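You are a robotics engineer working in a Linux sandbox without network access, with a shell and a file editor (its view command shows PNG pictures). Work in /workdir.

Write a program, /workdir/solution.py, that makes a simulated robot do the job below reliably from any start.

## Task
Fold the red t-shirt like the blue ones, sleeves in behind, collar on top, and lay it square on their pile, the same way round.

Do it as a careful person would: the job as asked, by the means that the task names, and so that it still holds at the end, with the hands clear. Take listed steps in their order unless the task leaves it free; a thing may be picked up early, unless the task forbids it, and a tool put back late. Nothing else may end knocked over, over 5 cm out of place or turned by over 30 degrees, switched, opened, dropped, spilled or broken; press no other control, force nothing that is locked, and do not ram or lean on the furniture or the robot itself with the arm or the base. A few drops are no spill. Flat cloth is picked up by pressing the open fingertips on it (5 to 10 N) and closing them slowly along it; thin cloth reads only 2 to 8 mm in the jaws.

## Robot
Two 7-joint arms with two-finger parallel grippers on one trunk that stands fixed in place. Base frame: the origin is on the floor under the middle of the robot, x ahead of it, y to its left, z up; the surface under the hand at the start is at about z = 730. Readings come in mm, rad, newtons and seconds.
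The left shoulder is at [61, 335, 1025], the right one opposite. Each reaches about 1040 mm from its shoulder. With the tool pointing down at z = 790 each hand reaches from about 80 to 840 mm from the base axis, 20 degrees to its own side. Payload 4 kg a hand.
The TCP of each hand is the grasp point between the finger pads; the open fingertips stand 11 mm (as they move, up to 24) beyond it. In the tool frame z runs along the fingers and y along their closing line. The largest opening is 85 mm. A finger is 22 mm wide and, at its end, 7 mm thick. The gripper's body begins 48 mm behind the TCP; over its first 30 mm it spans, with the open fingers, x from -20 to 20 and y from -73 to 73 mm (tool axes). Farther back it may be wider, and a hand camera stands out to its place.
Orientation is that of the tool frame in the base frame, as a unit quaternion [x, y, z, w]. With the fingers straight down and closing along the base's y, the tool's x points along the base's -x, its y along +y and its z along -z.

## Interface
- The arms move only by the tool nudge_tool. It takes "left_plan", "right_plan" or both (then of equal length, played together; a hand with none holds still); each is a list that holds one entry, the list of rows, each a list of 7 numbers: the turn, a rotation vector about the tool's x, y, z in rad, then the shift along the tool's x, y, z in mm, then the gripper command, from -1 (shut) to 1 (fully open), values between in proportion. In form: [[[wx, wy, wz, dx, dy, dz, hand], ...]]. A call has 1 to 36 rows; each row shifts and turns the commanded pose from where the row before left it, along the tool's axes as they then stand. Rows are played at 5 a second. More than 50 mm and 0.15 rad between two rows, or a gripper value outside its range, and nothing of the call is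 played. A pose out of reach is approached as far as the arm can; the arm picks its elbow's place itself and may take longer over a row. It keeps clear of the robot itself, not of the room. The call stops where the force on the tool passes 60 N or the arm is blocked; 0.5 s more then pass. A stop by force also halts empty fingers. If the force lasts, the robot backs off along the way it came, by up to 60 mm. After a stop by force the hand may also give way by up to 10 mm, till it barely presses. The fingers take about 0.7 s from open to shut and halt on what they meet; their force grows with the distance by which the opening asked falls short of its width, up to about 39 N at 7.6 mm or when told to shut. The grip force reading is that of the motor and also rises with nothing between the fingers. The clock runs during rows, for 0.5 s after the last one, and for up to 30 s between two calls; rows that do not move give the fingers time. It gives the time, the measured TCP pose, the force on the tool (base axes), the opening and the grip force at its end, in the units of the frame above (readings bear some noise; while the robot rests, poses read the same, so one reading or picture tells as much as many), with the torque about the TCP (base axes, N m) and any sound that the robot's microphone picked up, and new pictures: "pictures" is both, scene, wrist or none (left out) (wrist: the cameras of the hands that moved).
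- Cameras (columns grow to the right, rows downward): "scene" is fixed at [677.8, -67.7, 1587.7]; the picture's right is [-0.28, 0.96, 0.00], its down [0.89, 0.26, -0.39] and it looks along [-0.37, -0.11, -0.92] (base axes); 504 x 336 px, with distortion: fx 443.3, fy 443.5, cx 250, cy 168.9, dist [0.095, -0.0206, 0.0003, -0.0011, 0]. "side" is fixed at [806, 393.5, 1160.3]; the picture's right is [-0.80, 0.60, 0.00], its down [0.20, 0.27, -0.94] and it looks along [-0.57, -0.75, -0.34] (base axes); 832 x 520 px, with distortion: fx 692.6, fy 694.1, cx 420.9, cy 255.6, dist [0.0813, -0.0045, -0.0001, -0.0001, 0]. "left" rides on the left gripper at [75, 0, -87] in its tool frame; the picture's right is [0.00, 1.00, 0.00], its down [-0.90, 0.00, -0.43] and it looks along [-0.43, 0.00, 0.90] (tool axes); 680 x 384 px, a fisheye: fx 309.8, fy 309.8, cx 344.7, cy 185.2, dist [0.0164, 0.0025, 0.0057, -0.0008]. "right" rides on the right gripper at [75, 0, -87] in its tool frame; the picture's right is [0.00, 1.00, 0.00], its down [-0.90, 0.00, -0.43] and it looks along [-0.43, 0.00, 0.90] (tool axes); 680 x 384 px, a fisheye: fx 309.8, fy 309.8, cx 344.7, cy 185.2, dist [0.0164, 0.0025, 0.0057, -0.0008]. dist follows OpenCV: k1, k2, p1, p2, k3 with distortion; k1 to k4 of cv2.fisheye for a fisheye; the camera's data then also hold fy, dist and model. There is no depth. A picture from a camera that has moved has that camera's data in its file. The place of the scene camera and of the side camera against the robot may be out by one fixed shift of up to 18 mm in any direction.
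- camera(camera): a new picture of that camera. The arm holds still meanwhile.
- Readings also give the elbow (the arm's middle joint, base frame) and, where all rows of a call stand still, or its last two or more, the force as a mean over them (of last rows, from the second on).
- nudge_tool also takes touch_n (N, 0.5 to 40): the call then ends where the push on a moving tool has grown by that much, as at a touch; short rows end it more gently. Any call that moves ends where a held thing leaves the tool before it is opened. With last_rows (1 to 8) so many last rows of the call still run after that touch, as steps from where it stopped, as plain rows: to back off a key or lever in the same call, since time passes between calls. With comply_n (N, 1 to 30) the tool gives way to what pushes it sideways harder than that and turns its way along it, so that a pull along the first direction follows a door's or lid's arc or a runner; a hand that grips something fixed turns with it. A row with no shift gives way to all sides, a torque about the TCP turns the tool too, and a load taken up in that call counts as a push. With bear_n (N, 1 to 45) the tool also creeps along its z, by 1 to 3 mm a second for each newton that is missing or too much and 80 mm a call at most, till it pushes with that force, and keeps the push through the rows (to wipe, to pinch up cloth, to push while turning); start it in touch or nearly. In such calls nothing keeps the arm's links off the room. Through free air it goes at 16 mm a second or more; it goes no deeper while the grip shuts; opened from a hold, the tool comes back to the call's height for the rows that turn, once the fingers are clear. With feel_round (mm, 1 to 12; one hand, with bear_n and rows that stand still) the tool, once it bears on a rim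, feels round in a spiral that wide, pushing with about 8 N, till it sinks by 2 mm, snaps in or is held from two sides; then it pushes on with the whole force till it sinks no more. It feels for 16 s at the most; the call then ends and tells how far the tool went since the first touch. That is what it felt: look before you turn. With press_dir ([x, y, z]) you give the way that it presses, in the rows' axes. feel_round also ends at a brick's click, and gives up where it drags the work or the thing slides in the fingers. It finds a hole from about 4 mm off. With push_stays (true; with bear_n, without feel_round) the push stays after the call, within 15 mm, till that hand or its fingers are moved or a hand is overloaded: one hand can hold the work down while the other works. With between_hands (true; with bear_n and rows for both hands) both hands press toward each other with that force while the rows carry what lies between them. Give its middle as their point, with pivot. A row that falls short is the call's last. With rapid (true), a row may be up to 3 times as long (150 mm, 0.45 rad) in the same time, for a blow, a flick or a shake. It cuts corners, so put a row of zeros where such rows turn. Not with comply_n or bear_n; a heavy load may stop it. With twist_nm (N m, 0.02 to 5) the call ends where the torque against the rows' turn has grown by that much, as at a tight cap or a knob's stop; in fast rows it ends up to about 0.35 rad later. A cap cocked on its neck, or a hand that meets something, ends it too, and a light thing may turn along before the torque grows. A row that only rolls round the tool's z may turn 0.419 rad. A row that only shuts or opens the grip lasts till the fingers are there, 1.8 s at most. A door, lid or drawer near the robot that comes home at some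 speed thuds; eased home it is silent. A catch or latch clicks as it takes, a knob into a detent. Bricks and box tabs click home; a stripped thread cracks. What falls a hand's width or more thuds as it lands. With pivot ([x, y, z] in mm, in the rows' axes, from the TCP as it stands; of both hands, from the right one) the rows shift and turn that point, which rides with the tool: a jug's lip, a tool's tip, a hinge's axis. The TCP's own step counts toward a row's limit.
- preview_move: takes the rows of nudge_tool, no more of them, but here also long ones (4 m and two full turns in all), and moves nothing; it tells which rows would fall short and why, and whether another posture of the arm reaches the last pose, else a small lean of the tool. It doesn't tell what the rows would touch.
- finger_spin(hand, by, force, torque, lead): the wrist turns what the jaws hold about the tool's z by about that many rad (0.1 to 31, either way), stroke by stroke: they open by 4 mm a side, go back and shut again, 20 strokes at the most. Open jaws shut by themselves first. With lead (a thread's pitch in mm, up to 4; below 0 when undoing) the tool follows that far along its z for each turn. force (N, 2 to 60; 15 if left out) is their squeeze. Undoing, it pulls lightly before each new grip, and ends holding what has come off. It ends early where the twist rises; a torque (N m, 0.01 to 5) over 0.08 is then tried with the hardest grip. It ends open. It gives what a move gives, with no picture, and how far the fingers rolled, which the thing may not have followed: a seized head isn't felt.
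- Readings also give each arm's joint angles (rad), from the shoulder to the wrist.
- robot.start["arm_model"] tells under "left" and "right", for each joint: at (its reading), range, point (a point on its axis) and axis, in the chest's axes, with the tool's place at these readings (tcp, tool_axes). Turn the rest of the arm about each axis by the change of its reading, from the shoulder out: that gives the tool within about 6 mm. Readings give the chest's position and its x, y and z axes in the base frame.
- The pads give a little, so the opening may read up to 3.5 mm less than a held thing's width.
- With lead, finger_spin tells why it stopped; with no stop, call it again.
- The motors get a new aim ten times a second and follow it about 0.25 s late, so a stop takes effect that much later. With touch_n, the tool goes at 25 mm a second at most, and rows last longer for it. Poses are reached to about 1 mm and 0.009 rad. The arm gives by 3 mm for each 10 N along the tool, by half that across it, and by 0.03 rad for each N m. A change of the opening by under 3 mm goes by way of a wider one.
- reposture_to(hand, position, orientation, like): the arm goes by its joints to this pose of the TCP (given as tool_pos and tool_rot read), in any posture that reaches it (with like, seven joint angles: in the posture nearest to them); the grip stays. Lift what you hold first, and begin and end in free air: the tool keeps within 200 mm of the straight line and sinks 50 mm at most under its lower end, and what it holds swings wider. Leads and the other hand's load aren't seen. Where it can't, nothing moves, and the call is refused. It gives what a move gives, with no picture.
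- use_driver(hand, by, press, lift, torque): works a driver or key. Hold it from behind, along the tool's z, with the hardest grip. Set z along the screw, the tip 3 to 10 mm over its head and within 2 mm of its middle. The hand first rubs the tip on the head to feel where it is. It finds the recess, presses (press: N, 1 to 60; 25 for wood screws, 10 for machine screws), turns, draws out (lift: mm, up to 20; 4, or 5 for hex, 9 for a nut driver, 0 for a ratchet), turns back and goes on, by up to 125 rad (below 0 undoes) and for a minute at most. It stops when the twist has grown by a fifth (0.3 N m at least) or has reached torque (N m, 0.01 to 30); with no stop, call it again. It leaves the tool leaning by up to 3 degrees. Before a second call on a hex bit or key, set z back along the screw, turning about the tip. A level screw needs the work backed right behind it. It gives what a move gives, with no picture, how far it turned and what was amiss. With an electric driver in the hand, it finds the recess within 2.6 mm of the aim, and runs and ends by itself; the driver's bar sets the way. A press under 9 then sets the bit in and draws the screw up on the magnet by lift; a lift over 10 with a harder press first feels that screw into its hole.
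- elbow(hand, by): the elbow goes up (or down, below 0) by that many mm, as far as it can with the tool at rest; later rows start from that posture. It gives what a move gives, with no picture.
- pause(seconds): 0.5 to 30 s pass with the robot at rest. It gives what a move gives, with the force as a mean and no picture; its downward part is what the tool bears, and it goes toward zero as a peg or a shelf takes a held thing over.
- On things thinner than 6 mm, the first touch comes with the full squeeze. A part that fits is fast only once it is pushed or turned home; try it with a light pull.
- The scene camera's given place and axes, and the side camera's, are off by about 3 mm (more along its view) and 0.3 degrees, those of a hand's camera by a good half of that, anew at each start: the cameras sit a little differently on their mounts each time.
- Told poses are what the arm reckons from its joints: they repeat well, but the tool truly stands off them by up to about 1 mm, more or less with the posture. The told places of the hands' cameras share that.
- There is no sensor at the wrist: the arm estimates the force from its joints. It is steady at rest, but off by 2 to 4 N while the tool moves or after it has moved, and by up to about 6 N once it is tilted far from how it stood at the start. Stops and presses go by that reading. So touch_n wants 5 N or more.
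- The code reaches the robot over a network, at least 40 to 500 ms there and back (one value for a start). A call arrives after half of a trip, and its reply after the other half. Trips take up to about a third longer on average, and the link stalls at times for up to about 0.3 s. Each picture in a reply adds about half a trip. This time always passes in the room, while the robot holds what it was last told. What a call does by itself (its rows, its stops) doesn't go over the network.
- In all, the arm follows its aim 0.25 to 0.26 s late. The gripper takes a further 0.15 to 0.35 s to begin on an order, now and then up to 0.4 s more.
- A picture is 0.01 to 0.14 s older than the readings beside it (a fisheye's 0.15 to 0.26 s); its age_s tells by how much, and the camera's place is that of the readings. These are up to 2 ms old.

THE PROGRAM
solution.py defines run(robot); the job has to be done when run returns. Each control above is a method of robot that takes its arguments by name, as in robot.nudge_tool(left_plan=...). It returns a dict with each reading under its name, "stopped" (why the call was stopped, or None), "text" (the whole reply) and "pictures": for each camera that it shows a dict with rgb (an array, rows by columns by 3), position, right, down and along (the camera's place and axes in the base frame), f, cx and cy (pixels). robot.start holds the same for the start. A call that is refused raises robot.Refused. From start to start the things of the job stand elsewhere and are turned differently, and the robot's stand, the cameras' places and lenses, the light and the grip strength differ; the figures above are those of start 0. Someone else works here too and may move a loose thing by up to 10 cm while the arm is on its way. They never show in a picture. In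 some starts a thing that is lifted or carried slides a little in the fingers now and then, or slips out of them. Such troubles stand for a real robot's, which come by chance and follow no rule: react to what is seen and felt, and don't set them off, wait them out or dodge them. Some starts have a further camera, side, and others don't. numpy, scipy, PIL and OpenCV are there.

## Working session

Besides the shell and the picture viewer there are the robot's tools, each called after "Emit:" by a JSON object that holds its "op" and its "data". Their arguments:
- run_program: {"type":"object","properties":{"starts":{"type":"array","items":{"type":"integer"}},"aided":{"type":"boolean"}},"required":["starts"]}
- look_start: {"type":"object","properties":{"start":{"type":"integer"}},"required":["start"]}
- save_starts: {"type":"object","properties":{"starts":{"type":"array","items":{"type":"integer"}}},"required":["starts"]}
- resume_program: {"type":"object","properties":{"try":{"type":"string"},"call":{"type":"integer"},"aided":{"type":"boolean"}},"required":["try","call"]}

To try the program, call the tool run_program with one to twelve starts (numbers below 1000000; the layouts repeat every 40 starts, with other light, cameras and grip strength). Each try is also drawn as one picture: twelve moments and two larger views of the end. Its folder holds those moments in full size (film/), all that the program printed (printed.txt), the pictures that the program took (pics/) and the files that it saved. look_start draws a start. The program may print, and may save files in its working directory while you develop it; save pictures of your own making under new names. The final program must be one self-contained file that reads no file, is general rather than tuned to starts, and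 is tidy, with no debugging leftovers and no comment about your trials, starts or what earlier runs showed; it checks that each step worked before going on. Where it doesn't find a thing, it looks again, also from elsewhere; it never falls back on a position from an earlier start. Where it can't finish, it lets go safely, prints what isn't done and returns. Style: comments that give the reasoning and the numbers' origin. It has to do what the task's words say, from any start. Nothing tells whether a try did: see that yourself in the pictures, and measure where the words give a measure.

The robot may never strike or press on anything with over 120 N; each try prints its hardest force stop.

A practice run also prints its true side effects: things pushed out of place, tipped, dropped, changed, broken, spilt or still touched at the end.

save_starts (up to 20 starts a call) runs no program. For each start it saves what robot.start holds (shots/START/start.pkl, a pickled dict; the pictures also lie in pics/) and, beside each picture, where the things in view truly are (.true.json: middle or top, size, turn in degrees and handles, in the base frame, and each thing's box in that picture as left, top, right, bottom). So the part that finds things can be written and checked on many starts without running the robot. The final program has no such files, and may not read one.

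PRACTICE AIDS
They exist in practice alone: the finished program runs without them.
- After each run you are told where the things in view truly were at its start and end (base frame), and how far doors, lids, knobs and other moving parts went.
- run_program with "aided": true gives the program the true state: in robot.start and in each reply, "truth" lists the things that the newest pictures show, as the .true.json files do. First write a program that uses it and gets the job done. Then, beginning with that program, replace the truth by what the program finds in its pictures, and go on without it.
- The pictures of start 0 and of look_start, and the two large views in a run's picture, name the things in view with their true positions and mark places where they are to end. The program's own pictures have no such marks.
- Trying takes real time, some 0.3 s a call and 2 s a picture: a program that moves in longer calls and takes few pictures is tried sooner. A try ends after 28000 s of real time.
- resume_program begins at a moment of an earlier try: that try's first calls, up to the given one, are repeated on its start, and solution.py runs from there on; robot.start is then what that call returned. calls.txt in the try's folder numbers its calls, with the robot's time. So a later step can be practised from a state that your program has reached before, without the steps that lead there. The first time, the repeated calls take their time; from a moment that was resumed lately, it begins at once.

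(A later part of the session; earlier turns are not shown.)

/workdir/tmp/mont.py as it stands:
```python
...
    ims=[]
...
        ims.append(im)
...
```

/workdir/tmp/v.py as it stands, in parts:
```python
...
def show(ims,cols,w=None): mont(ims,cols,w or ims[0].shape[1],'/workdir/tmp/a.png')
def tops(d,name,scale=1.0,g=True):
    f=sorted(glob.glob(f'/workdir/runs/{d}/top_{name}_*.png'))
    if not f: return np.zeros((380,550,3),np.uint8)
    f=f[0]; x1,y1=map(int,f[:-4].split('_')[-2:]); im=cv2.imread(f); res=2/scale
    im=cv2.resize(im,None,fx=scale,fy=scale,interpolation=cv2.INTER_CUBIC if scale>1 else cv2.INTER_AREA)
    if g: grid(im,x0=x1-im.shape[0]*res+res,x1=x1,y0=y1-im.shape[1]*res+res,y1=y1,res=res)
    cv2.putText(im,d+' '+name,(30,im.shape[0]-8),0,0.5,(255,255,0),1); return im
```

View /workdir/tmp/a.png

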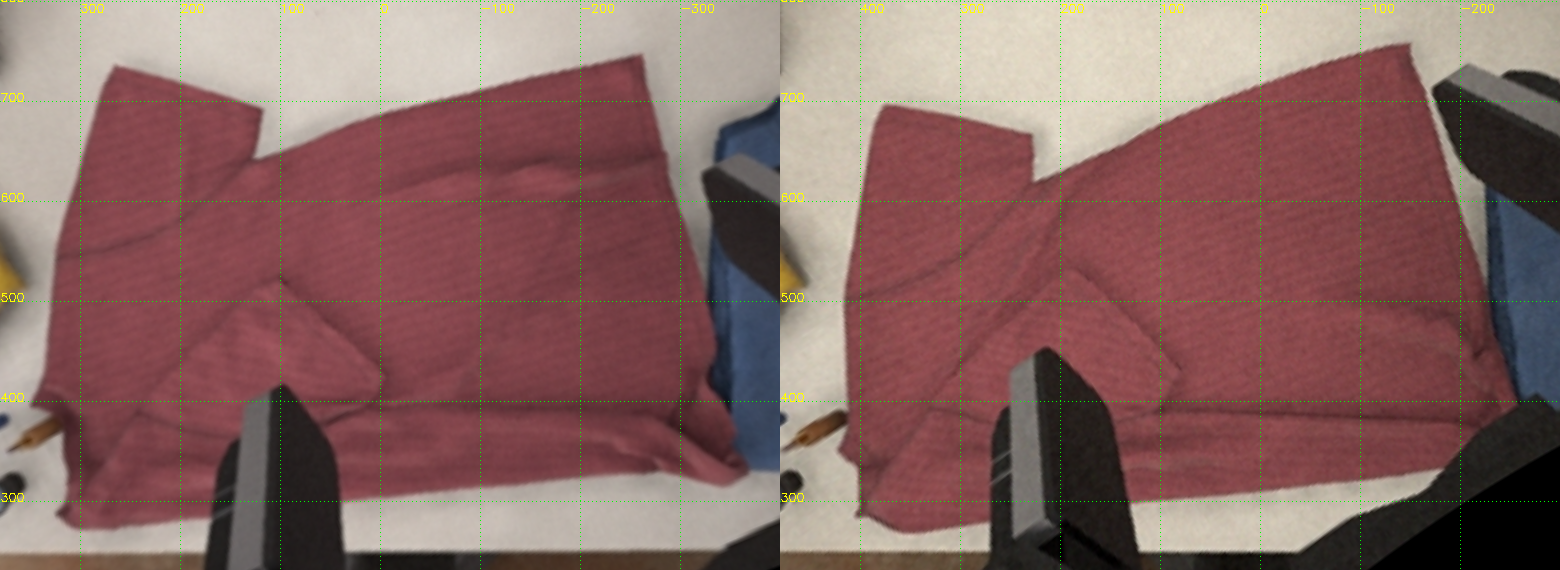

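```bash
cd /workdir; ls; ls runs; cat dev/lib0.py
```

```text
__pycache__
dev
pics
runs
shots
solution.py
start0
tmp
002_start1
004_start3
005_start21
005_start3
005_start32
005_start9
006_start0
006_start14
006_start21
006_start3
006_start32
006_start34
006_start7
006_start9
007_start7
import time
import cv2
import numpy as np
from scipy.spatial.transform import Rotation as Rot

_log = open("log.txt", "w")
_print = print
def print(*a, **k):
    _print(*a, **k, file=_log); _log.flush()
HANDS = ("left", "right")
DOWN = np.diag([1.0, -1.0, -1.0])   # fingers down, camera on the far side
TABLE = 730.0

def att(roll=0.0, lean=0.0, toward=0.0):
    """attitude triple (deg): lean vector x, y and roll"""
    t = np.radians(toward)
    return np.array([lean * np.cos(t), lean * np.sin(t), roll], float)

def matrix(a):
    a = np.radians(a)
    return (Rot.from_rotvec([a[1], -a[0], 0]) * Rot.from_rotvec([0, 0, a[2]])).as_matrix() @ DOWN

def attitude(R, near=0.0):
    z = R[:, 2]
    lean = np.degrees(np.arctan2(np.hypot(z[0], z[1]), -z[2]))
    a = att(0, lean, np.degrees(np.arctan2(z[1], z[0])))
    x = matrix(a).T @ R[:, 0]
    roll = np.degrees(np.arctan2(-x[1], x[0]))
    a[2] = near + (roll - near + 180) % 360 - 180
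    return a

def jaw(mm): return float(np.clip(mm / 42.5 - 1, -1, 1))

class Arms:
    def __init__(s, robot):
        s.robot = robot
        s.last = robot.start
        s.t0 = time.time()
        s.grip = {h: (jaw(robot.start[h + "_opening"]) if robot.start[h + "_opening"] > 20 else -1.0) for h in HANDS}
    def pos(s, h): return np.array(s.last[h + "_tool_pos"], float)
    def rot(s, h): return Rot.from_quat(s.last[h + "_tool_rot"]).as_matrix()
    def att(s, h):
        q7 = np.degrees(s.last[h + "_joint angles"][6])
        return attitude(s.rot(h), near=(-q7 if h == "left" else q7) * 0.7)
    def call(s, name, **kw):
        r = getattr(s.robot, name)(**kw)
        if "left_tool_pos" in r: s.last = r
        if r.get("stopped"): print("  STOP", name, r["stopped"])
        for l in r["text"].split("\n"):
            if not l.split(":")[0].strip().endswith(("time", "_pos", "_rot", "_force", "_torque", "_opening", " angles", "_elbow", "tool's z of", "chest position", "mean force", "chest axes", "taken")): print("   >", l[:260])
        return r
    def play(s, tracks, **kw):
        n = max(len(t) for t in tracks.values())
        r = None
        pics = kw.pop("pictures", None)
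        for a in range(0, n, 36):
            args = {}
            for h, t in tracks.items():
                t = t + [t[-1]] * (n - len(t))
                p, R = s.pos(h), s.rot(h)
                rows = []
                for q, Q, g in t[a:a + 36]:
                    w = Rot.from_matrix(R.T @ Q).as_rotvec(); d = R.T @ (q - p)
                    k = 3 if kw.get("rapid") else 1
                    w *= min(1, 0.149 * k / (np.linalg.norm(w) + 1e-9)); d *= min(1, 49.5 * k / (np.linalg.norm(d) + 1e-9))
                    rows.append([*w, *d, g])
                    p, R = p + R @ d, R @ Rot.from_rotvec(w).as_matrix()
                    s.grip[h] = g
                args[h + "_plan"] = [[[float(v) for v in row] for row in rows]]
            if pics and a + 36 >= n: args["pictures"] = pics
            r = s.call("nudge_tool", **args, **kw)
            if r["stopped"]: break
        return r
    def go(s, *legs, step=45.0, turn=7.0, **kw):
        """legs: dicts hand -> (pos|None, att|None, grip|None)"""
        hs = [h for h in HANDS if any(h in l for l in legs)]
        cur = {h: (s.pos(h), s.att(h), s.grip[h]) for h in hs}
        tr = {h: [] for h in hs}
        for l in legs:
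            tgt = {}
            n = l.get("rows", 1)
            for h in hs:
                t = list(l.get(h, ())) + [None] * 3
                tgt[h] = tuple(cur[h][i] if t[i] is None else np.array(t[i], float) for i in range(3))
                n = max(n, int(np.ceil(np.linalg.norm(tgt[h][0] - cur[h][0]) / l.get("step", step))),
                        int(np.ceil(np.linalg.norm(tgt[h][1] - cur[h][1]) / l.get("turn", turn))))
            for h in hs:
                for i in range(1, n + 1):
                    p, a, g = (c + (t - c) * i / n for c, t in zip(cur[h], tgt[h]))
                    tr[h].append((p, matrix(a), float(g)))
            cur = tgt
        r = s.play(tr, **kw)
        for h in hs:
            e = np.linalg.norm(s.pos(h) - cur[h][0])
            if e > 8 and not kw.get("touch_n") and not kw.get("bear_n"): print("  short", h, round(e), cur[h][0], s.pos(h))
        return r
    def red(s):
        for t in s.last.get("truth", []) or []:
            if "red t" in t["name"]: return t
    def info(s, tag=""):
        r = s.last
        print(tag, f"t={r['time']} real={time.time()-s.t0:.0f}", *[f"{h[0]}:{np.round(r[h+'_tool_pos']).astype(int).tolist()} Fz{r[h+'_ft_force'][2]} o{r[h+'_opening']} g{r[h+'_grip_force']} q7={r[h+'_joint angles'][6]:.1f}" for h in HANDS])
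        t = s.red()
        if t: print("    ", np.array(t["own_corners"] + [t["neck"]], int).tolist(), t["lies_open"], t["top_z"])


SHOULDER = {"left": np.array([61.0, 335, 1025]), "right": np.array([61.0, -335, 1025])}
def hd(v): return float(np.degrees(np.arctan2(v[1], v[0])))
def unit(v): v = np.array(v, float); return v / np.linalg.norm(v)
def vec(deg): return np.array([np.cos(np.radians(deg)), np.sin(np.radians(deg))])
def wrap(a, mid=0, span=360): return (a - mid + span / 2) % span - span / 2 + mid

def lean_for(h, p, least=0):
    d = np.array(p, float) - SHOULDER[h]
    r, z = np.hypot(*d[:2]), d[2]
    best = None
    for l in range(int(least), 150, 2):
        t = np.array([np.sin(np.radians(l)), -np.cos(np.radians(l))])
        w = np.array([r, z]) - 310 * t
        n = np.linalg.norm(w)
        if best is None or n < best[0]: best = (n, l)
        if n > 705 or n < 260: continue
        fore = np.degrees(np.arctan2(w[1], w[0]) - np.arccos((n * n + 314 ** 2 - 421 ** 2) / (2 * n * 314)))
        if fore - (l - 90) < 103: return l
    return best[1]

def pose(h, p, roll=None, least=0, grip=None):
    head = hd(np.array(p, float) - SHOULDER[h])
    return (np.array(p, float), att(head if roll is None else roll, lean_for(h, p, least), head), grip)

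def project(pic, P):
    d = np.asarray(P, float) - pic["position"]
    x, y, z = d @ pic["right"], d @ pic["down"], d @ pic["along"]
    k = pic["dist"]
    r = np.hypot(x, y) + 1e-9; t = np.arctan2(r, z); t2 = t * t
    s = t * (1 + t2 * (k[0] + t2 * (k[1] + t2 * (k[2] + t2 * k[3])))) / r
    return np.where(t < 1.1, x * s * pic["f"] + pic["cx"], -9), np.where(t < 1.1, y * s * pic["fy"] + pic["cy"], -9)

def redness(rgb):
    l = np.log(cv2.GaussianBlur(rgb.astype(np.float32), (0, 0), 0.7) + 4)
    a, b = l[..., 0] - l[..., 1], l[..., 2] - l[..., 1]
    t = (l[..., 1] > np.percentile(l[..., 1], 70)) & (abs(a) < 0.25)
    a, b = a - np.median(a[t]), b - np.median(b[t])
    return ((a > 0.27) & (b > -0.03)).astype(np.float32)

def red_points(pic, box, z=TABLE + 3, res=2):
    X, Y = np.meshgrid(np.arange(box[0], box[1], res), np.arange(box[2], box[3], res), indexing="ij")
    u, v = project(pic, np.stack([X, Y, np.full(X.shape, z)], -1))
    m = (cv2.remap(redness(pic["rgb"]), u.astype("f4"), v.astype("f4"), cv2.INTER_LINEAR) > 0.5).astype(np.uint8)
    m = cv2.morphologyEx(m, cv2.MORPH_OPEN, np.ones((3, 3)))
    n, lab, st, _ = cv2.connectedComponentsWithStats(m)
    if n < 2: return np.zeros((0, 2))
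    m = lab == 1 + np.argmax(st[1:, 4])
    return np.stack([X[m], Y[m]], -1)

def tip(P, d, inset=18):
    """extreme point along d, and the way it points"""
    q = P[np.argmax(P @ d)]
    near = P[np.linalg.norm(P - q, axis=1) < 60]
    out = unit(q - near.mean(0))
    return q - inset * out, out


def reachable(h, p, a, most=705):
    z = matrix(a)[:, 2]
    w = np.array(p, float) - 310 * z - SHOULDER[h]
    n = np.linalg.norm(w)
    if not 270 < n < most: return False
    u = w / n; up = unit(np.array([0, 0, 1.0]) - u * u[2])
    k = (n * n + 421 ** 2 - 314 ** 2) / (2 * n)
    elbow = k * u + np.sqrt(421 ** 2 - k * k) * up
    return unit(w - elbow) @ z > np.cos(np.radians(106))

def aim(h, xy, dist=450):
    T = np.array([*xy[:2], TABLE])
    head = hd(T - SHOULDER[h])
    for l in range(13, 80, 3):
        a = att(head, l, head)
        p = T - dist * matrix(att(head, l - 13, head))[:, 2] - matrix(a) @ [75, 0, -87]
        if reachable(h, p, a): break
    return p, a, 1

OWN = np.zeros((384, 680), np.uint8)
for sgn in (1, -1):
    cv2.fillPoly(OWN, [np.int32([[344.7 + sgn * x, y] for x, y in [(103, 226), (130, 226), (172, 280), (195, 297), (243, 293), (258, 315), (292, 384), (0, 384), (0, 364), (64, 364), (100, 380), (124, 342), (96, 272)]])], 1)

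def balanced(pic):
    """log colours against the white table: brightness, red, blue"""
    l = np.log(cv2.GaussianBlur(pic["rgb"].astype(np.float32), (0, 0), 0.6) + 4)
    a, b = l[..., 0] - l[..., 1], l[..., 2] - l[..., 1]
    t = (l[..., 1] > np.percentile(l[..., 1], 80)) & (abs(a) < 0.25)
    return np.exp(l - np.median(l[t], axis=0)).astype(np.float32)

class Top:
    def __init__(s, box, res=2.0, z=TABLE + 3):
        s.box, s.res = box, res
        s.X, s.Y = np.meshgrid(np.arange(box[1], box[0], -res), np.arange(box[3], box[2], -res), indexing="ij")
        s.P = np.stack([s.X, s.Y, np.full(s.X.shape, z)], -1)
        s.w = np.zeros(s.X.shape, np.float32); s.sum = np.zeros((*s.X.shape, 3), np.float32)
    def add(s, pic):
        u, v = (c.astype("f4") for c in project(pic, s.P))
        clear = cv2.distanceTransform(np.pad(1 - OWN, 1), cv2.DIST_L2, 3)[1:-1, 1:-1]
        d = s.P - pic["position"]; n = np.linalg.norm(d, axis=-1)
        w = np.clip(cv2.remap(clear, u, v, cv2.INTER_LINEAR) / 12 - 0.15, 0, 1) ** 2 * (-d[..., 2] / n) ** 16 * (400 / n) ** 4
        s.sum += w[..., None] * cv2.remap(balanced(pic), u, v, cv2.INTER_LINEAR); s.w += w
        return s
    def rgb(s): return s.sum / np.maximum(s.w, 1e-20)[..., None]
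    def red(s):
        l = np.log(s.rgb() + 1e-3)
        m = ((l[..., 0] - l[..., 1] > 0.27) & (l[..., 2] - l[..., 1] > -0.03)).astype(np.uint8)
        m = cv2.morphologyEx(m, cv2.MORPH_OPEN, np.ones((3, 3)))
        n, lab, st, _ = cv2.connectedComponentsWithStats(m)
        return lab == 1 + np.argmax(st[1:, 4]) if n > 1 else m > 0
    def points(s):
        m = s.red(); return np.stack([s.X[m], s.Y[m]], -1)
    def save(s, name):
        im = np.clip(s.rgb()[..., ::-1] * 220, 0, 255).astype(np.uint8)
        cv2.imwrite(f"top_{name}_{int(s.box[1])}_{int(s.box[3])}.png", im)

def look(A, h, xy, dist=400, others={}):
    A.go({h: aim(h, xy, dist), **others}, {"rows": 2}, pictures="wrist")
    return A.last["pictures"][h]

def survey(A, box, c, name, dx=160, dy=170, dist=470):
    top = Top(box)
    for x in (c[0] - dx, c[0] + dx):
        A.go({"left": aim("left", [x, c[1] + dy], dist), "right": aim("right", [x, c[1] - dy], dist)}, {"rows": 2}, pictures="wrist")
        for h in HANDS: top.add(A.last["pictures"][h])
    top.save(name); A.info("survey " + name)
    return top

def pinch(A, spots, opening=45, force=8, rows=6, z0=TABLE, pic=False, above=90):
    """spots: hand -> (xy, roll)"""
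    legs = [{}, {}]
    for h, (p, roll) in spots.items():
        head = hd(np.array(p[:2]) - SHOULDER[h][:2])
        roll = wrap(roll, head)
        if abs(roll - head) > 150: roll = wrap(roll + 180, head)
        _, a, _ = pose(h, [*p[:2], z0 + 30], roll)
        zt = matrix(a)[:, 2]
        base = np.array([*p[:2], z0]) - 22 * zt
        legs[0][h] = (base + [0, 0, above], a, jaw(opening)); legs[1][h] = (base + [0, 0, 9],)
    A.go(*legs, {"rows": 1}); A.info("above")
    seq = [{**{h: () for h in spots}, "rows": 3}]
    for i in range(1, rows + 1):
        seq.append({h: (A.pos(h) + 0.7 * (-1) ** i * A.rot(h)[:, 0], None, jaw(opening * (1 - i / rows))) for h in spots})
    seq += [{h: (A.pos(h) + 0.7 * (-1) ** (rows + i) * A.rot(h)[:, 0],) for h in spots} for i in (1, 2)]
    A.go(*seq, bear_n=force, pictures="wrist" if pic else None); A.info("shut")

def release(A, hs, opening=35, up=100):
    A.go({h: (None, None, jaw(opening)) for h in hs}, {h: (A.pos(h) + [0, 0, up],) for h in hs}); A.info("released")

def ident(robot):
    c = [t for t in robot.start["truth"] if "red t" in t["name"]][0]["centre"]
    return min(KNOWN, key=lambda k: np.hypot(KNOWN[k][0][0] - c[0], KNOWN[k][0][1] - c[1]))
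def both(x, y, z, half, roll=None, least=0):
    return {"left": pose("left", [x, y + half, z], roll, least), "right": pose("right", [x, y - half, z], roll, least)}
```

```bash
cd /workdir; cat dev/e3.py; cat dev/e4.py; cat tmp/v.py; head -c 1500 dev/known.py
```

```text
def run(robot):
    A = Arms(robot); A.info("start")
    i = ident(robot); key = KNOWN[i][1]; xe, yc = key[0] - 135, key[1] - 310
    red = A.red(); c = np.array(red["centre"]); oc = np.array(red["own_corners"])
    box = (xe - 50, xe + 690, yc - 680, yc + 330)
    A.go({"left": pose("left", [480, max(yc + 250, 100), 1200], least=12), "right": pose("right", [480, min(yc - 250, -200), 1200], least=12)}, {"rows": 2}, turn=8, pictures="wrist"); A.info("survey")
    look(A, "right", c, 1050)
    out = unit((oc[0] - c)[:2])
    pinch(A, {"right": (oc[0][:2] - 6 * out, hd(out))}, opening=50)
    xm = xe + 300
    A.go({"right": ([*oc[0][:2], 950],)}, {"right": pose("right", [xm, yc + 100, 1560], least=80), "left": pose("left", [xm - 60, yc + 420, 1100])}, {"rows": 3}); A.info("hang")
    A.go({"right": pose("right", [xm, yc + 60, 1450], least=70)}, {"right": pose("right", [xm, yc - 270, 1170], least=50)}, step=35); A.info("laid")
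    P = red_points(look(A, "left", [xm, yc + 130], 1000), box); A.info("look")
    q, out = tip(P, np.array([0, 1.0])); print("tip", q, out)
    pinch(A, {"left": (q, hd(out))})
    xf = xe + 480
    ym = yc - 60
    A.go({"left": ([*q, 850],)}, {"left": pose("left", [xf, ym + 350, 1330], least=60), "right": pose("right", [xf, ym - 350, 1330], least=60)}, {"rows": 3}, pictures="both"); A.info("diag")
    A.go({"left": pose("left", [xf - 20, ym + 350, 1230], least=50), "right": pose("right", [xf - 20, ym - 350, 1230], least=50)},
         {"left": pose("left", [xe + 130, ym + 350, 950]), "right": pose("right", [xe + 130, ym - 350, 950])}, step=35, pictures="both"); A.info("laid2")
    A.go({"right": ([xe + 130, ym - 250, 850],)}, {"right": (None, None, 0.5)}, {"right": ([xe + 130, ym - 250, 1000],)}); A.info("let go")
    P = red_points(look(A, "right", [xe + 380, ym - 100], 1080), box); A.info("look")
    q, out = tip(P, np.array([1.0, 0])); print("tip", q, out)
    pinch(A, {"right": (q, hd(out))})
    A.go({"right": ([*q, 850],)}, {"left": pose("left", [xf, ym + 320, 1400], least=60), "right": pose("right", [xf, ym - 320, 1400], least=60)}, {"rows": 3}, pictures="both"); A.info("sleeves")
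    A.go({"left": pose("left", [xf + 100, ym + 320, 1250], least=50), "right": pose("right", [xf + 100, ym - 320, 1250], least=50)},
         {"left": pose("left", [xe + 130, ym + 320, 850]), "right": pose("right", [xe + 130, ym - 320, 850])}, step=35, pictures="both"); A.info("laid3")
    A.go({"left": (None, None, 0.5), "right": (None, None, 0.5)}, {"left": ([xe + 130, ym + 320, 1000],), "right": ([xe + 130, ym - 320, 1000],)}, {"left": pose("left", [300, max(yc + 450, 200), 1100])})
    look(A, "right", [xe + 380, ym], 1280); A.info("end")
def run(robot):
    A = Arms(robot); A.info("start")
    key = KNOWN[7][1]; xe, yc = key[0] - 135, key[1] - 310
    box = (xe - 60, xe + 700, yc - 700, yc + 400)
    P = survey(A, box, (xe + 330, yc - 60), "a").points()
    ql = P[np.argmax(P @ [1, 1])] + [-16, -28]; qr = P[np.argmax(P @ [1, -1])] + [-16, 28]
    print(ql, qr)
    pinch(A, {"left": (ql, 0), "right": (qr, 0)}, opening=35, pic=True)
    half = np.linalg.norm(ql - qr) / 2 - 12
    ym = yc - 55
    A.go(both(650, ym, 950, half, 0), both(480, ym, 1430, half, 0, 75), {"rows": 2}); A.info("hang")
    A.go(both(xe + 60, ym, 1440, half, 0, 75), both(xe + 60, ym, 1370, half, 0, 70), both(xe + 380, ym, 1080, half, 0, 40), both(xe + 640, ym, 790, half, 0, 10), both(xe + 655, ym, 762, half, 0, 10), step=35, pictures="wrist"); A.info("laid")
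    release(A, HANDS)
    survey(A, box, (xe + 330, ym), "b")
import sys,glob,os; sys.path.insert(0,'/workdir/tmp')
from mont import *
from geo import *
exec(open('/workdir/dev/known.py').read())
def pics(d,c='*'): return [f for f in sorted(glob.glob(f'/workdir/runs/{d}/pics/*_{c}.png')) if 'scene' not in f and 'side' not in f or c in('scene','side')]
def sid(d): return int(d.split('start')[1].split('_')[0])%40
def top(d,i=-1,c='*',res=2,z=732):
    f=pics(d,c)[i]; k=KNOWN[sid(d)][1]; b=dict(x0=k[0]-220,x1=k[0]+600,y0=k[1]-1000,y1=k[1]+120,res=res)
    im=grid(ortho(load(f),z=z,**b),**b); cv2.putText(im,d+' '+os.path.basename(f),(30,im.shape[0]-8),0,0.5,(255,255,0),1); return im
def raw(d,i=-1,c='*'):
    f=pics(d,c)[i]; im=cv2.imread(f); cv2.putText(im,d+' '+os.path.basename(f),(30,im.shape[0]-8),0,0.6,(255,255,0),1); return im
def runs(n): return sorted([os.path.basename(p) for p in glob.glob(f'/workdir/runs/{n:03d}_*')],key=sid)
def show(ims,cols,w=None): mont(ims,cols,w or ims[0].shape[1],'/workdir/tmp/a.png')
def tops(d,name,scale=1.0,g=True):
    f=sorted(glob.glob(f'/workdir/runs/{d}/top_{name}_*.png'))
    if not f: return np.zeros((380,550,3),np.uint8)
    f=f[0]; x1,y1=map(int,f[:-4].split('_')[-2:]); im=cv2.imread(f); res=2/scale
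    im=cv2.resize(im,None,fx=scale,fy=scale,interpolation=cv2.INTER_CUBIC if scale>1 else cv2.INTER_AREA)
    if g: grid(im,x0=x1-im.shape[0]*res+res,x1=x1,y0=y1-im.shape[1]*res+res,y1=y1,res=res)
    cv2.putText(im,d+' '+name,(30,im.shape[0]-8),0,0.5,(255,255,0),1); return im
KNOWN = {0: [[557, -108], [381, 320], [515, -469, -1]], 1: [[510, -159], [381, 320], [552, -473, -5]], 2: [[582, 78], [431, 470], [544, -311, 0]], 3: [[546, -11], [381, 420], [539, -388, 3]], 4: [[553, 100], [381, 520], [542, -266, -2]], 5: [[509, 85], [381, 520], [551, -299, 2]], 6: [[424, -351], [331, 70], [441, -712, -9]], 7: [[456, 30], [331, 470], [525, -317, 7]], 8: [[501, 31], [431, 470], [602, -303, -3]], 9: [[543, -49], [381, 370], [472, -406, 1]], 10: [[468, -209], [331, 270], [481, -516, -5]], 11: [[536, 109], [381, 520], [491, -278, 6]], 12: [[491, 78], [381, 520], [479, -264, -3]], 13: [[494, -59], [331, 370], [490, -420, -3]], 14: [[549, -368], [431, 70], [561, -710, -10]], 15: [[513, 42], [331, 470], [438, -304, 0]], 16: [[553, 98], [381, 520], [560, -270, -6]], 17: [[474, -204], [381, 220], [531, -594, 1]], 18: [[515, 65], [331, 470], [416, -351, 1]], 19: [[489, -435], [381, 20], [470, -790, -3]], 20: [[439, -281], [331, 170], [401, -607, 1]], 21: [[461, -60], [381, 420], [505, -373, 4]], 22: [[538, 33], [431, 470], [572, -339, 4]], 23: [[434, 46], [331, 470], [438, -327, 8]], 24: [[537, -109], [381, 370], [478, -402, -6]], 25: [[516, -4], [331, 420], [409, -378, -1]], 26: [[574, -70], [381, 370], [570, -412, -5]], 27: [[448, -35], [331, 370], [464, -405, -6]], 28: [[416, -115], [331, 320], [435, -485, 1]], 29: [[569, 76], [431, 470], [519, -345, 1]], 30: [[519, -100], [331, 320], [459, -461, -2]], 31: [[582, -132], [381, 320], [487, -468, -5]], 32: [[544, -26
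```

View /workdir/start0/pics/000_scene.png

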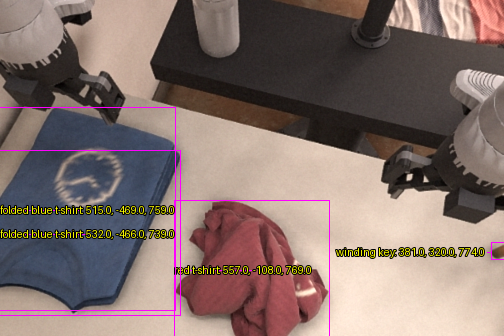

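```bash
cd /workdir; ls runs/007_start7 runs/006_start0; cat runs/007_start7/log.txt; cat runs/006_start0/log.txt; cat shots/0/pics/*scene*.true.json | head -c 3000
```

```text
runs/006_start0:
calls.txt
film
film.png
log.txt
pics
printed.txt
solution.py

runs/007_start7:
calls.txt
film
film.png
log.txt
pics
printed.txt
solution.py
top_a_896_560.png
top_b_896_560.png
start t=86.3 real=0 l:[300, 610, 1101] Fz1.4 o64.0 g0.1 q7=0.1 r:[538, 69, 1279] Fz0.9 o82.7 g0.0 q7=-0.1
     [[689, -141, 732], [689, 316, 732], [313, 352, 759], [311, -232, 749], [363, 129, 738]] 0.68 774.0
survey a t=92.1 real=10 l:[634, 275, 1098] Fz0.4 o83.2 g0.0 q7=0.0 r:[637, -89, 1098] Fz-1.2 o82.7 g0.1 q7=-0.1
     [[689, -141, 732], [689, 316, 732], [313, 352, 759], [311, -232, 749], [363, 129, 738]] 0.68 774.0
[702. 310.] [ 702. -110.]
above t=94.9 real=17 l:[702, 310, 761] Fz1.0 o35.3 g0.0 q7=-0.0 r:[702, -110, 762] Fz-0.8 o34.9 g0.0 q7=-0.4
     [[689, -141, 732], [690, 316, 732], [313, 352, 759], [311, -232, 749], [363, 129, 738]] 0.68 774.0
shut t=98.1 real=52 l:[704, 308, 758] Fz8.9 o6.7 g5.6 q7=-0.0 r:[704, -109, 758] Fz8.2 o6.1 g7.5 q7=-0.4
     [[692, -129, 731], [690, 309, 731], [314, 351, 759], [311, -232, 749], [364, 128, 739]] 0.67 774.0
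hang t=102.6 real=103 l:[481, 302, 1425] Fz-1.6 o6.3 g4.3 q7=0.0 r:[482, -91, 1424] Fz-0.5 o4.8 g3.9 q7=-0.3
     [[543, -91, 1406], [517, 295, 1405], [507, 333, 898], [504, -107, 898], [479, 124, 790]] 0.12 1438.0
  STOP nudge_tool stopped in row 35 (left hand): the force on the tool passed its limit at 60 N (the readings are from after the stop); the commanded pose is now the measured one
   > stops so far: 1, the hardest at 60 N
   > stopped in row 35 (left hand): the force on the tool passed its limit at 60 N (the readings are from after the stop); the commanded pose is now the measured one
  short left 10 [851. 303. 762.] [848.7 301.3 771.5]
laid t=110.6 real=218 l:[849, 301, 772] Fz0.4 o6.3 g4.1 q7=-0.0 r:[851, -94, 763] Fz2.7 o3.1 g36.5 q7=-0.3
     [[868, -104, 731], [853, 296, 732], [387, 329, 731], [395, -93, 731], [241, 123, 732]] 0.84 768.0
   > stops so far: 1, the hardest at 60 N
released t=113.5 real=248 l:[850, 302, 874] Fz0.3 o35.3 g0.0 q7=-0.0 r:[850, -94, 861] Fz-0.5 o35.3 g0.0 q7=-0.3
     [[864, -110, 732], [853, 298, 732], [387, 329, 731], [395, -93, 731], [241, 124, 732]] 0.85 768.0
   > stops so far: 1, the hardest at 60 N
   > stops so far: 1, the hardest at 60 N
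survey b t=120.8 real=260 l:[632, 280, 1099] Fz0.5 o85.3 g0.1 q7=0.0 r:[637, -85, 1099] Fz-0.6 o85.3 g0.1 q7=-0.0
     [[864, -110, 732], [853, 298, 732], [387, 329, 731], [395, -93, 731], [241, 124, 732]] 0.85 768.0
start t=0.0 real=0 l:[450, 96, 1054] Fz0.0 o85.3 g0.0 q7=2.5 r:[450, -386, 1048] Fz0.0 o85.3 g0.0 q7=-2.6
     [[518, -235, 732], [540, -155, 732], [626, -119, 731], [439, -193, 731], [562, 13, 732]] 0.14 842.0
survey t=6.0 real=8 l:[480, 260, 1200] Fz0.6 o85.3 g0.1 q7=0.0 r:[480, -240, 1200] Fz0.2 o85.3 g0.1 q7=0.1
     [[518, -235, 732], [540, -155, 732], [626, -119, 731], [439, -193, 731], [562, 13, 732]] 0.14 842.0
above t=13.2 real=22 l:[480, 260, 1200] Fz-0.6 o85.3 g0.1 q7=0.0 r:[520, -229, 760] Fz-0.2 o50.0 g0.1 q7=-1.4
     [[518, -235, 732], [540, -155, 732], [626, -119, 731], [439, -193, 731], [562, 13, 732]] 0.14 842.0
shut t=17.9 real=98 l:[479, 260, 1200] Fz-1.0 o85.3 g0.0 q7=0.0 r:[520, -228, 756] Fz9.0 o3.6 g36.6 q7=-1.4
     [[520, -229, 731], [540, -155, 732], [626, -119, 731], [441, -197, 731], [562, 13, 732]] 0.14 842.0
hang t=25.1 real=238 l:[486, 430, 1099] Fz-0.8 o85.3 g0.0 q7=0.1 r:[545, 110, 1555] Fz-1.8 o3.6 g36.7 q7=0.2
     [[564, 128, 1554], [553, 170, 1097], [593, 80, 774], [499, 137, 1025], [529, 150, 872]] 0.08 1570.0
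laid t=29.1 real=329 l:[486, 430, 1100] Fz-0.6 o85.3 g0.1 q7=0.1 r:[543, -262, 1172] Fz-1.4 o3.6 g36.3 q7=-0.3
     [[565, -258, 1158], [577, -123, 758], [553, 78, 731], [604, -33, 759], [519, 85, 755]] 0.17 1176.0
look t=31.5 real=395 l:[499, 158, 1000] Fz0.1 o85.3 g0.0 q7=0.0 r:[543, -261, 1172] Fz-2.0 o3.6 g36.7 q7=-0.3
     [[565, -257, 1157], [577, -123, 758], [553, 78, 731], [604, -33, 760], [518, 85, 755]] 0.17 1176.0
tip [528.75248457 105.31455868] [-0.37513803  0.92696896]
above t=37.4 real=483 l:[529, 105, 760] Fz-0.2 o44.4 g0.1 q7=-2.0 r:[543, -261, 1172] Fz-1.5 o3.6 g36.1 q7=-0.3
     [[565, -257, 1157], [577, -123, 758], [553, 78, 731], [604, -33, 760], [519, 84, 741]] 0.17 1176.0
shut t=42.0 real=540 l:[530, 104, 756] Fz6.8 o4.1 g38.4 q7=-2.0 r:[543, -261, 1172] Fz-1.5 o3.6 g36.3 q7=-0.3
     [[565, -257, 1157], [577, -122, 758], [551, 75, 731], [605, -33, 759], [534, 87, 736]] 0.16 1176.0
diag t=47.6 real=608 l:[728, 297, 1326] Fz-0.5 o4.1 g39.2 q7=0.1 r:[727, -397, 1329] Fz-1.8 o3.6 g36.6 q7=0.4
     [[751, -399, 1319], [665, -222, 914], [764, 269, 1040], [756, 17, 1060], [713, 295, 1283]] 0.16 1337.0
laid2 t=51.5 real=671 l:[377, 302, 951] Fz-0.3 o4.1 g38.7 q7=0.1 r:[376, -402, 950] Fz-0.5 o3.6 g36.9 q7=0.3
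     [[379, -402, 924], [531, -225, 732], [420, 299, 731], [414, 21, 741], [330, 299, 934]] 0.27 951.0
let go t=54.9 real=711 l:[375, 303, 950] Fz-0.8 o3.6 g38.8 q7=0.1 r:[375, -300, 999] Fz-0.4 o64.0 g0.1 q7=-0.2
     [[411, -278, 732], [508, -185, 732], [442, 313, 731], [427, 74, 742], [332, 312, 933]] 0.31 940.0
look t=57.0 real=734 l:[375, 304, 950] Fz-0.8 o3.6 g38.7 q7=0.1 r:[580, -166, 1079] Fz0.0 o84.8 g0.0 q7=0.3
     [[411, -278, 732], [508, -185, 732], [442, 313, 731], [427, 74, 742], [331, 312, 934]] 0.31 941.0
tip [ 488.42719391 -174.97294564] [ 0.86515589 -0.50150302]
above t=59.9 real=763 l:[375, 303, 950] Fz-1.0 o3.6 g38.3 q7=0.1 r:[488, -175, 761] Fz-0.3 o44.8 g0.1 q7=-0.1
     [[411, -278, 732], [509, -185, 732], [442, 313, 731], [427, 74, 742], [331, 312, 934]] 0.31 941.0
shut t=64.7 real=816 l:[375, 303, 950] Fz-1.1 o3.6 g38.9 q7=0.1 r:[490, -175, 756] Fz8.1 o2.4 g38.5 q7=-0.1
     [[422, -276, 732], [507, -186, 744], [443, 314, 731], [430, 68, 743], [331, 312, 933]] 0.3 941.0
sleeves t=69.5 real=874 l:[725, 268, 1401] Fz-0.3 o3.6 g39.3 q7=0.1 r:[726, -367, 1397] Fz-0.3 o2.4 g38.9 q7=0.3
     [[769, -300, 934], [748, -364, 1408], [776, 113, 1144], [719, 250, 950], [748, 270, 1337]] 0.16 1409.0
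laid3 t=75.0 real=924 l:[377, 270, 850] Fz-0.2 o3.6 g38.5 q7=0.1 r:[374, -374, 850] Fz0.4 o2.4 g38.8 q7=0.7
     [[738, -262, 732], [396, -375, 838], [513, 120, 742], [713, 277, 732], [373, 302, 787]] 0.68 845.0
end t=82.3 real=950 l:[301, 460, 1100] Fz-0.4 o64.4 g0.1 q7=-0.1 r:[582, -71, 1280] Fz-0.4 o83.6 g0.2 q7=0.2
     [[734, -263, 732], [354, -346, 772], [514, 123, 741], [714, 278, 732], [343, 305, 752]] 0.72 787.0
{"time_s": 0.0, "things": [{"name": "red t-shirt", "centre": [557.0, -108.0, 769.0], "corners": [[434.0, -212.0, 740.0], [621.0, -236.0, 735.0], [670.0, -50.0, 776.0], [541.0, 34.0, 733.0]], "top_z": 842.0, "own_corners": [[518.0, -235.0, 732.0], [540.0, -155.0, 732.0], [626.0, -119.0, 731.0], [439.0, -193.0, 731.0]], "lies_open": 0.14, "neck": [562.0, 13.0, 732.0], "box": [174, 200, 329, 340]}, {"name": "folded blue t-shirt", "centre": [515.0, -469.0, 759.0], "size": [286.0, 372.0, 20.0], "yaw": -91.0, "tilt": 0, "foot_top_z": [750.0, 769.0], "box": [-15, 107, 175, 310]}, {"name": "folded blue t-shirt", "centre": [532.0, -466.0, 739.0], "size": [286.0, 372.0, 20.0], "yaw": -93.0, "tilt": 0, "foot_top_z": [726.0, 752.0], "box": [-3, 150, 180, 315]}, {"name": "winding key", "centre": [381.0, 320.0, 774.0], "size": [19.0, 19.0, 88.0], "yaw": -90.0, "tilt": 0, "foot_top_z": [730.0, 818.0], "box": [491, 242, 513, 259]}, {"name": "blue cell", "centre": [381.0, 380.0, 755.0], "size": [14.0, 14.0, 50.0], "yaw": -90.0, "tilt": 0, "foot_top_z": [730.0, 780.0]}, {"name": "eye loupe", "centre": [316.0, 370.0, 748.0], "size": [35.0, 35.0, 36.0], "yaw": -90.0, "tilt": 0, "foot_top_z": [730.0, 766.0]}]}
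```

```bash
cd /workdir; cat > tmp/q.py <<'E'
exec(open('tmp/v.py').read())
show([tops('007_start7','a',1.3),tops('007_start7','b',1.3)],2)
E
python3 tmp/q.py; cat tmp/geo.py tmp/mont.py
```

```text
import numpy as np, cv2
def project(pic, P):
    d=np.asarray(P,float)-pic['position']
    x,y,z=d@pic['right'],d@pic['down'],d@pic['along']
    k=pic['dist']
    if pic['model']=='fisheye':
        r=np.hypot(x,y)+1e-9; t=np.arctan2(r,z); t2=t*t
        s=t*(1+t2*(k[0]+t2*(k[1]+t2*(k[2]+t2*k[3]))))/r
        u,v=x*s,y*s; ok=t<1.12
    else:
        ok=z>1; z=np.where(ok,z,1); a,b=x/z,y/z; r2=a*a+b*b
        s=1+r2*(k[0]+r2*(k[1]+r2*k[4]))
        u=a*s+2*k[2]*a*b+k[3]*(r2+2*a*a); v=b*s+k[2]*(r2+2*b*b)+2*k[3]*a*b; ok&=r2<1.5
    u=u*pic['f']+pic['cx']; v=v*pic['fy']+pic['cy']
    return np.where(ok,u,-10),np.where(ok,v,-10)
def ortho(pic,z=730,x0=100,x1=1100,y0=-900,y1=700,res=2):
    X,Y=np.meshgrid(np.arange(x1,x0,-res),np.arange(y1,y0,-res),indexing='ij')
    u,v=project(pic,np.stack([X,Y,np.full(X.shape,z)],-1))
    im=cv2.remap(pic['rgb'],u.astype('f4'),v.astype('f4'),cv2.INTER_LINEAR)[...,::-1].copy()
    return im
def grid(im,x0=100,x1=1100,y0=-900,y1=700,res=2):
    for x in range(int(np.floor(x0/100))*100+100,int(x1),100):
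        r=int((x1-x)/res); im[r,::4]=(0,255,0); cv2.putText(im,str(x),(0,r),0,0.4,(0,255,255),1)
    for y in range(int(np.floor(y0/100))*100+100,int(y1),100):
        c=int((y1-y)/res); im[::4,c]=(0,255,0); cv2.putText(im,str(y),(c,12),0,0.4,(0,255,255),1)
    return im
import json
def load(path):
    d=json.load(open(path.replace('.png','.json')))
    for k in ('position','right','down','along','dist'): d[k]=np.array(d[k],float)
    d['rgb']=cv2.imread(path)[...,::-1].copy()
    return d
import cv2, numpy as np, sys, json, pickle
def mont(files, cols, w, out, labels=None):
    ims=[]
    for i,f in enumerate(files):
        im=cv2.imread(f) if isinstance(f,str) else f
        if im is None: im=np.zeros((100,150,3),np.uint8)
        h=int(im.shape[0]*w/im.shape[1]); im=cv2.resize(im,(w,h),interpolation=cv2.INTER_AREA)
        if labels: cv2.putText(im,str(labels[i]),(4,16),0,0.5,(0,255,255),1)
        ims.append(im)
    H=max(i.shape[0] for i in ims)
    ims=[cv2.copyMakeBorder(i,0,H-i.shape[0],0,0,0) for i in ims]
    while len(ims)%cols: ims.append(np.zeros_like(ims[0]))
    cv2.imwrite(out,np.vstack([np.hstack(ims[i:i+cols]) for i in range(0,len(ims),cols)]))
```

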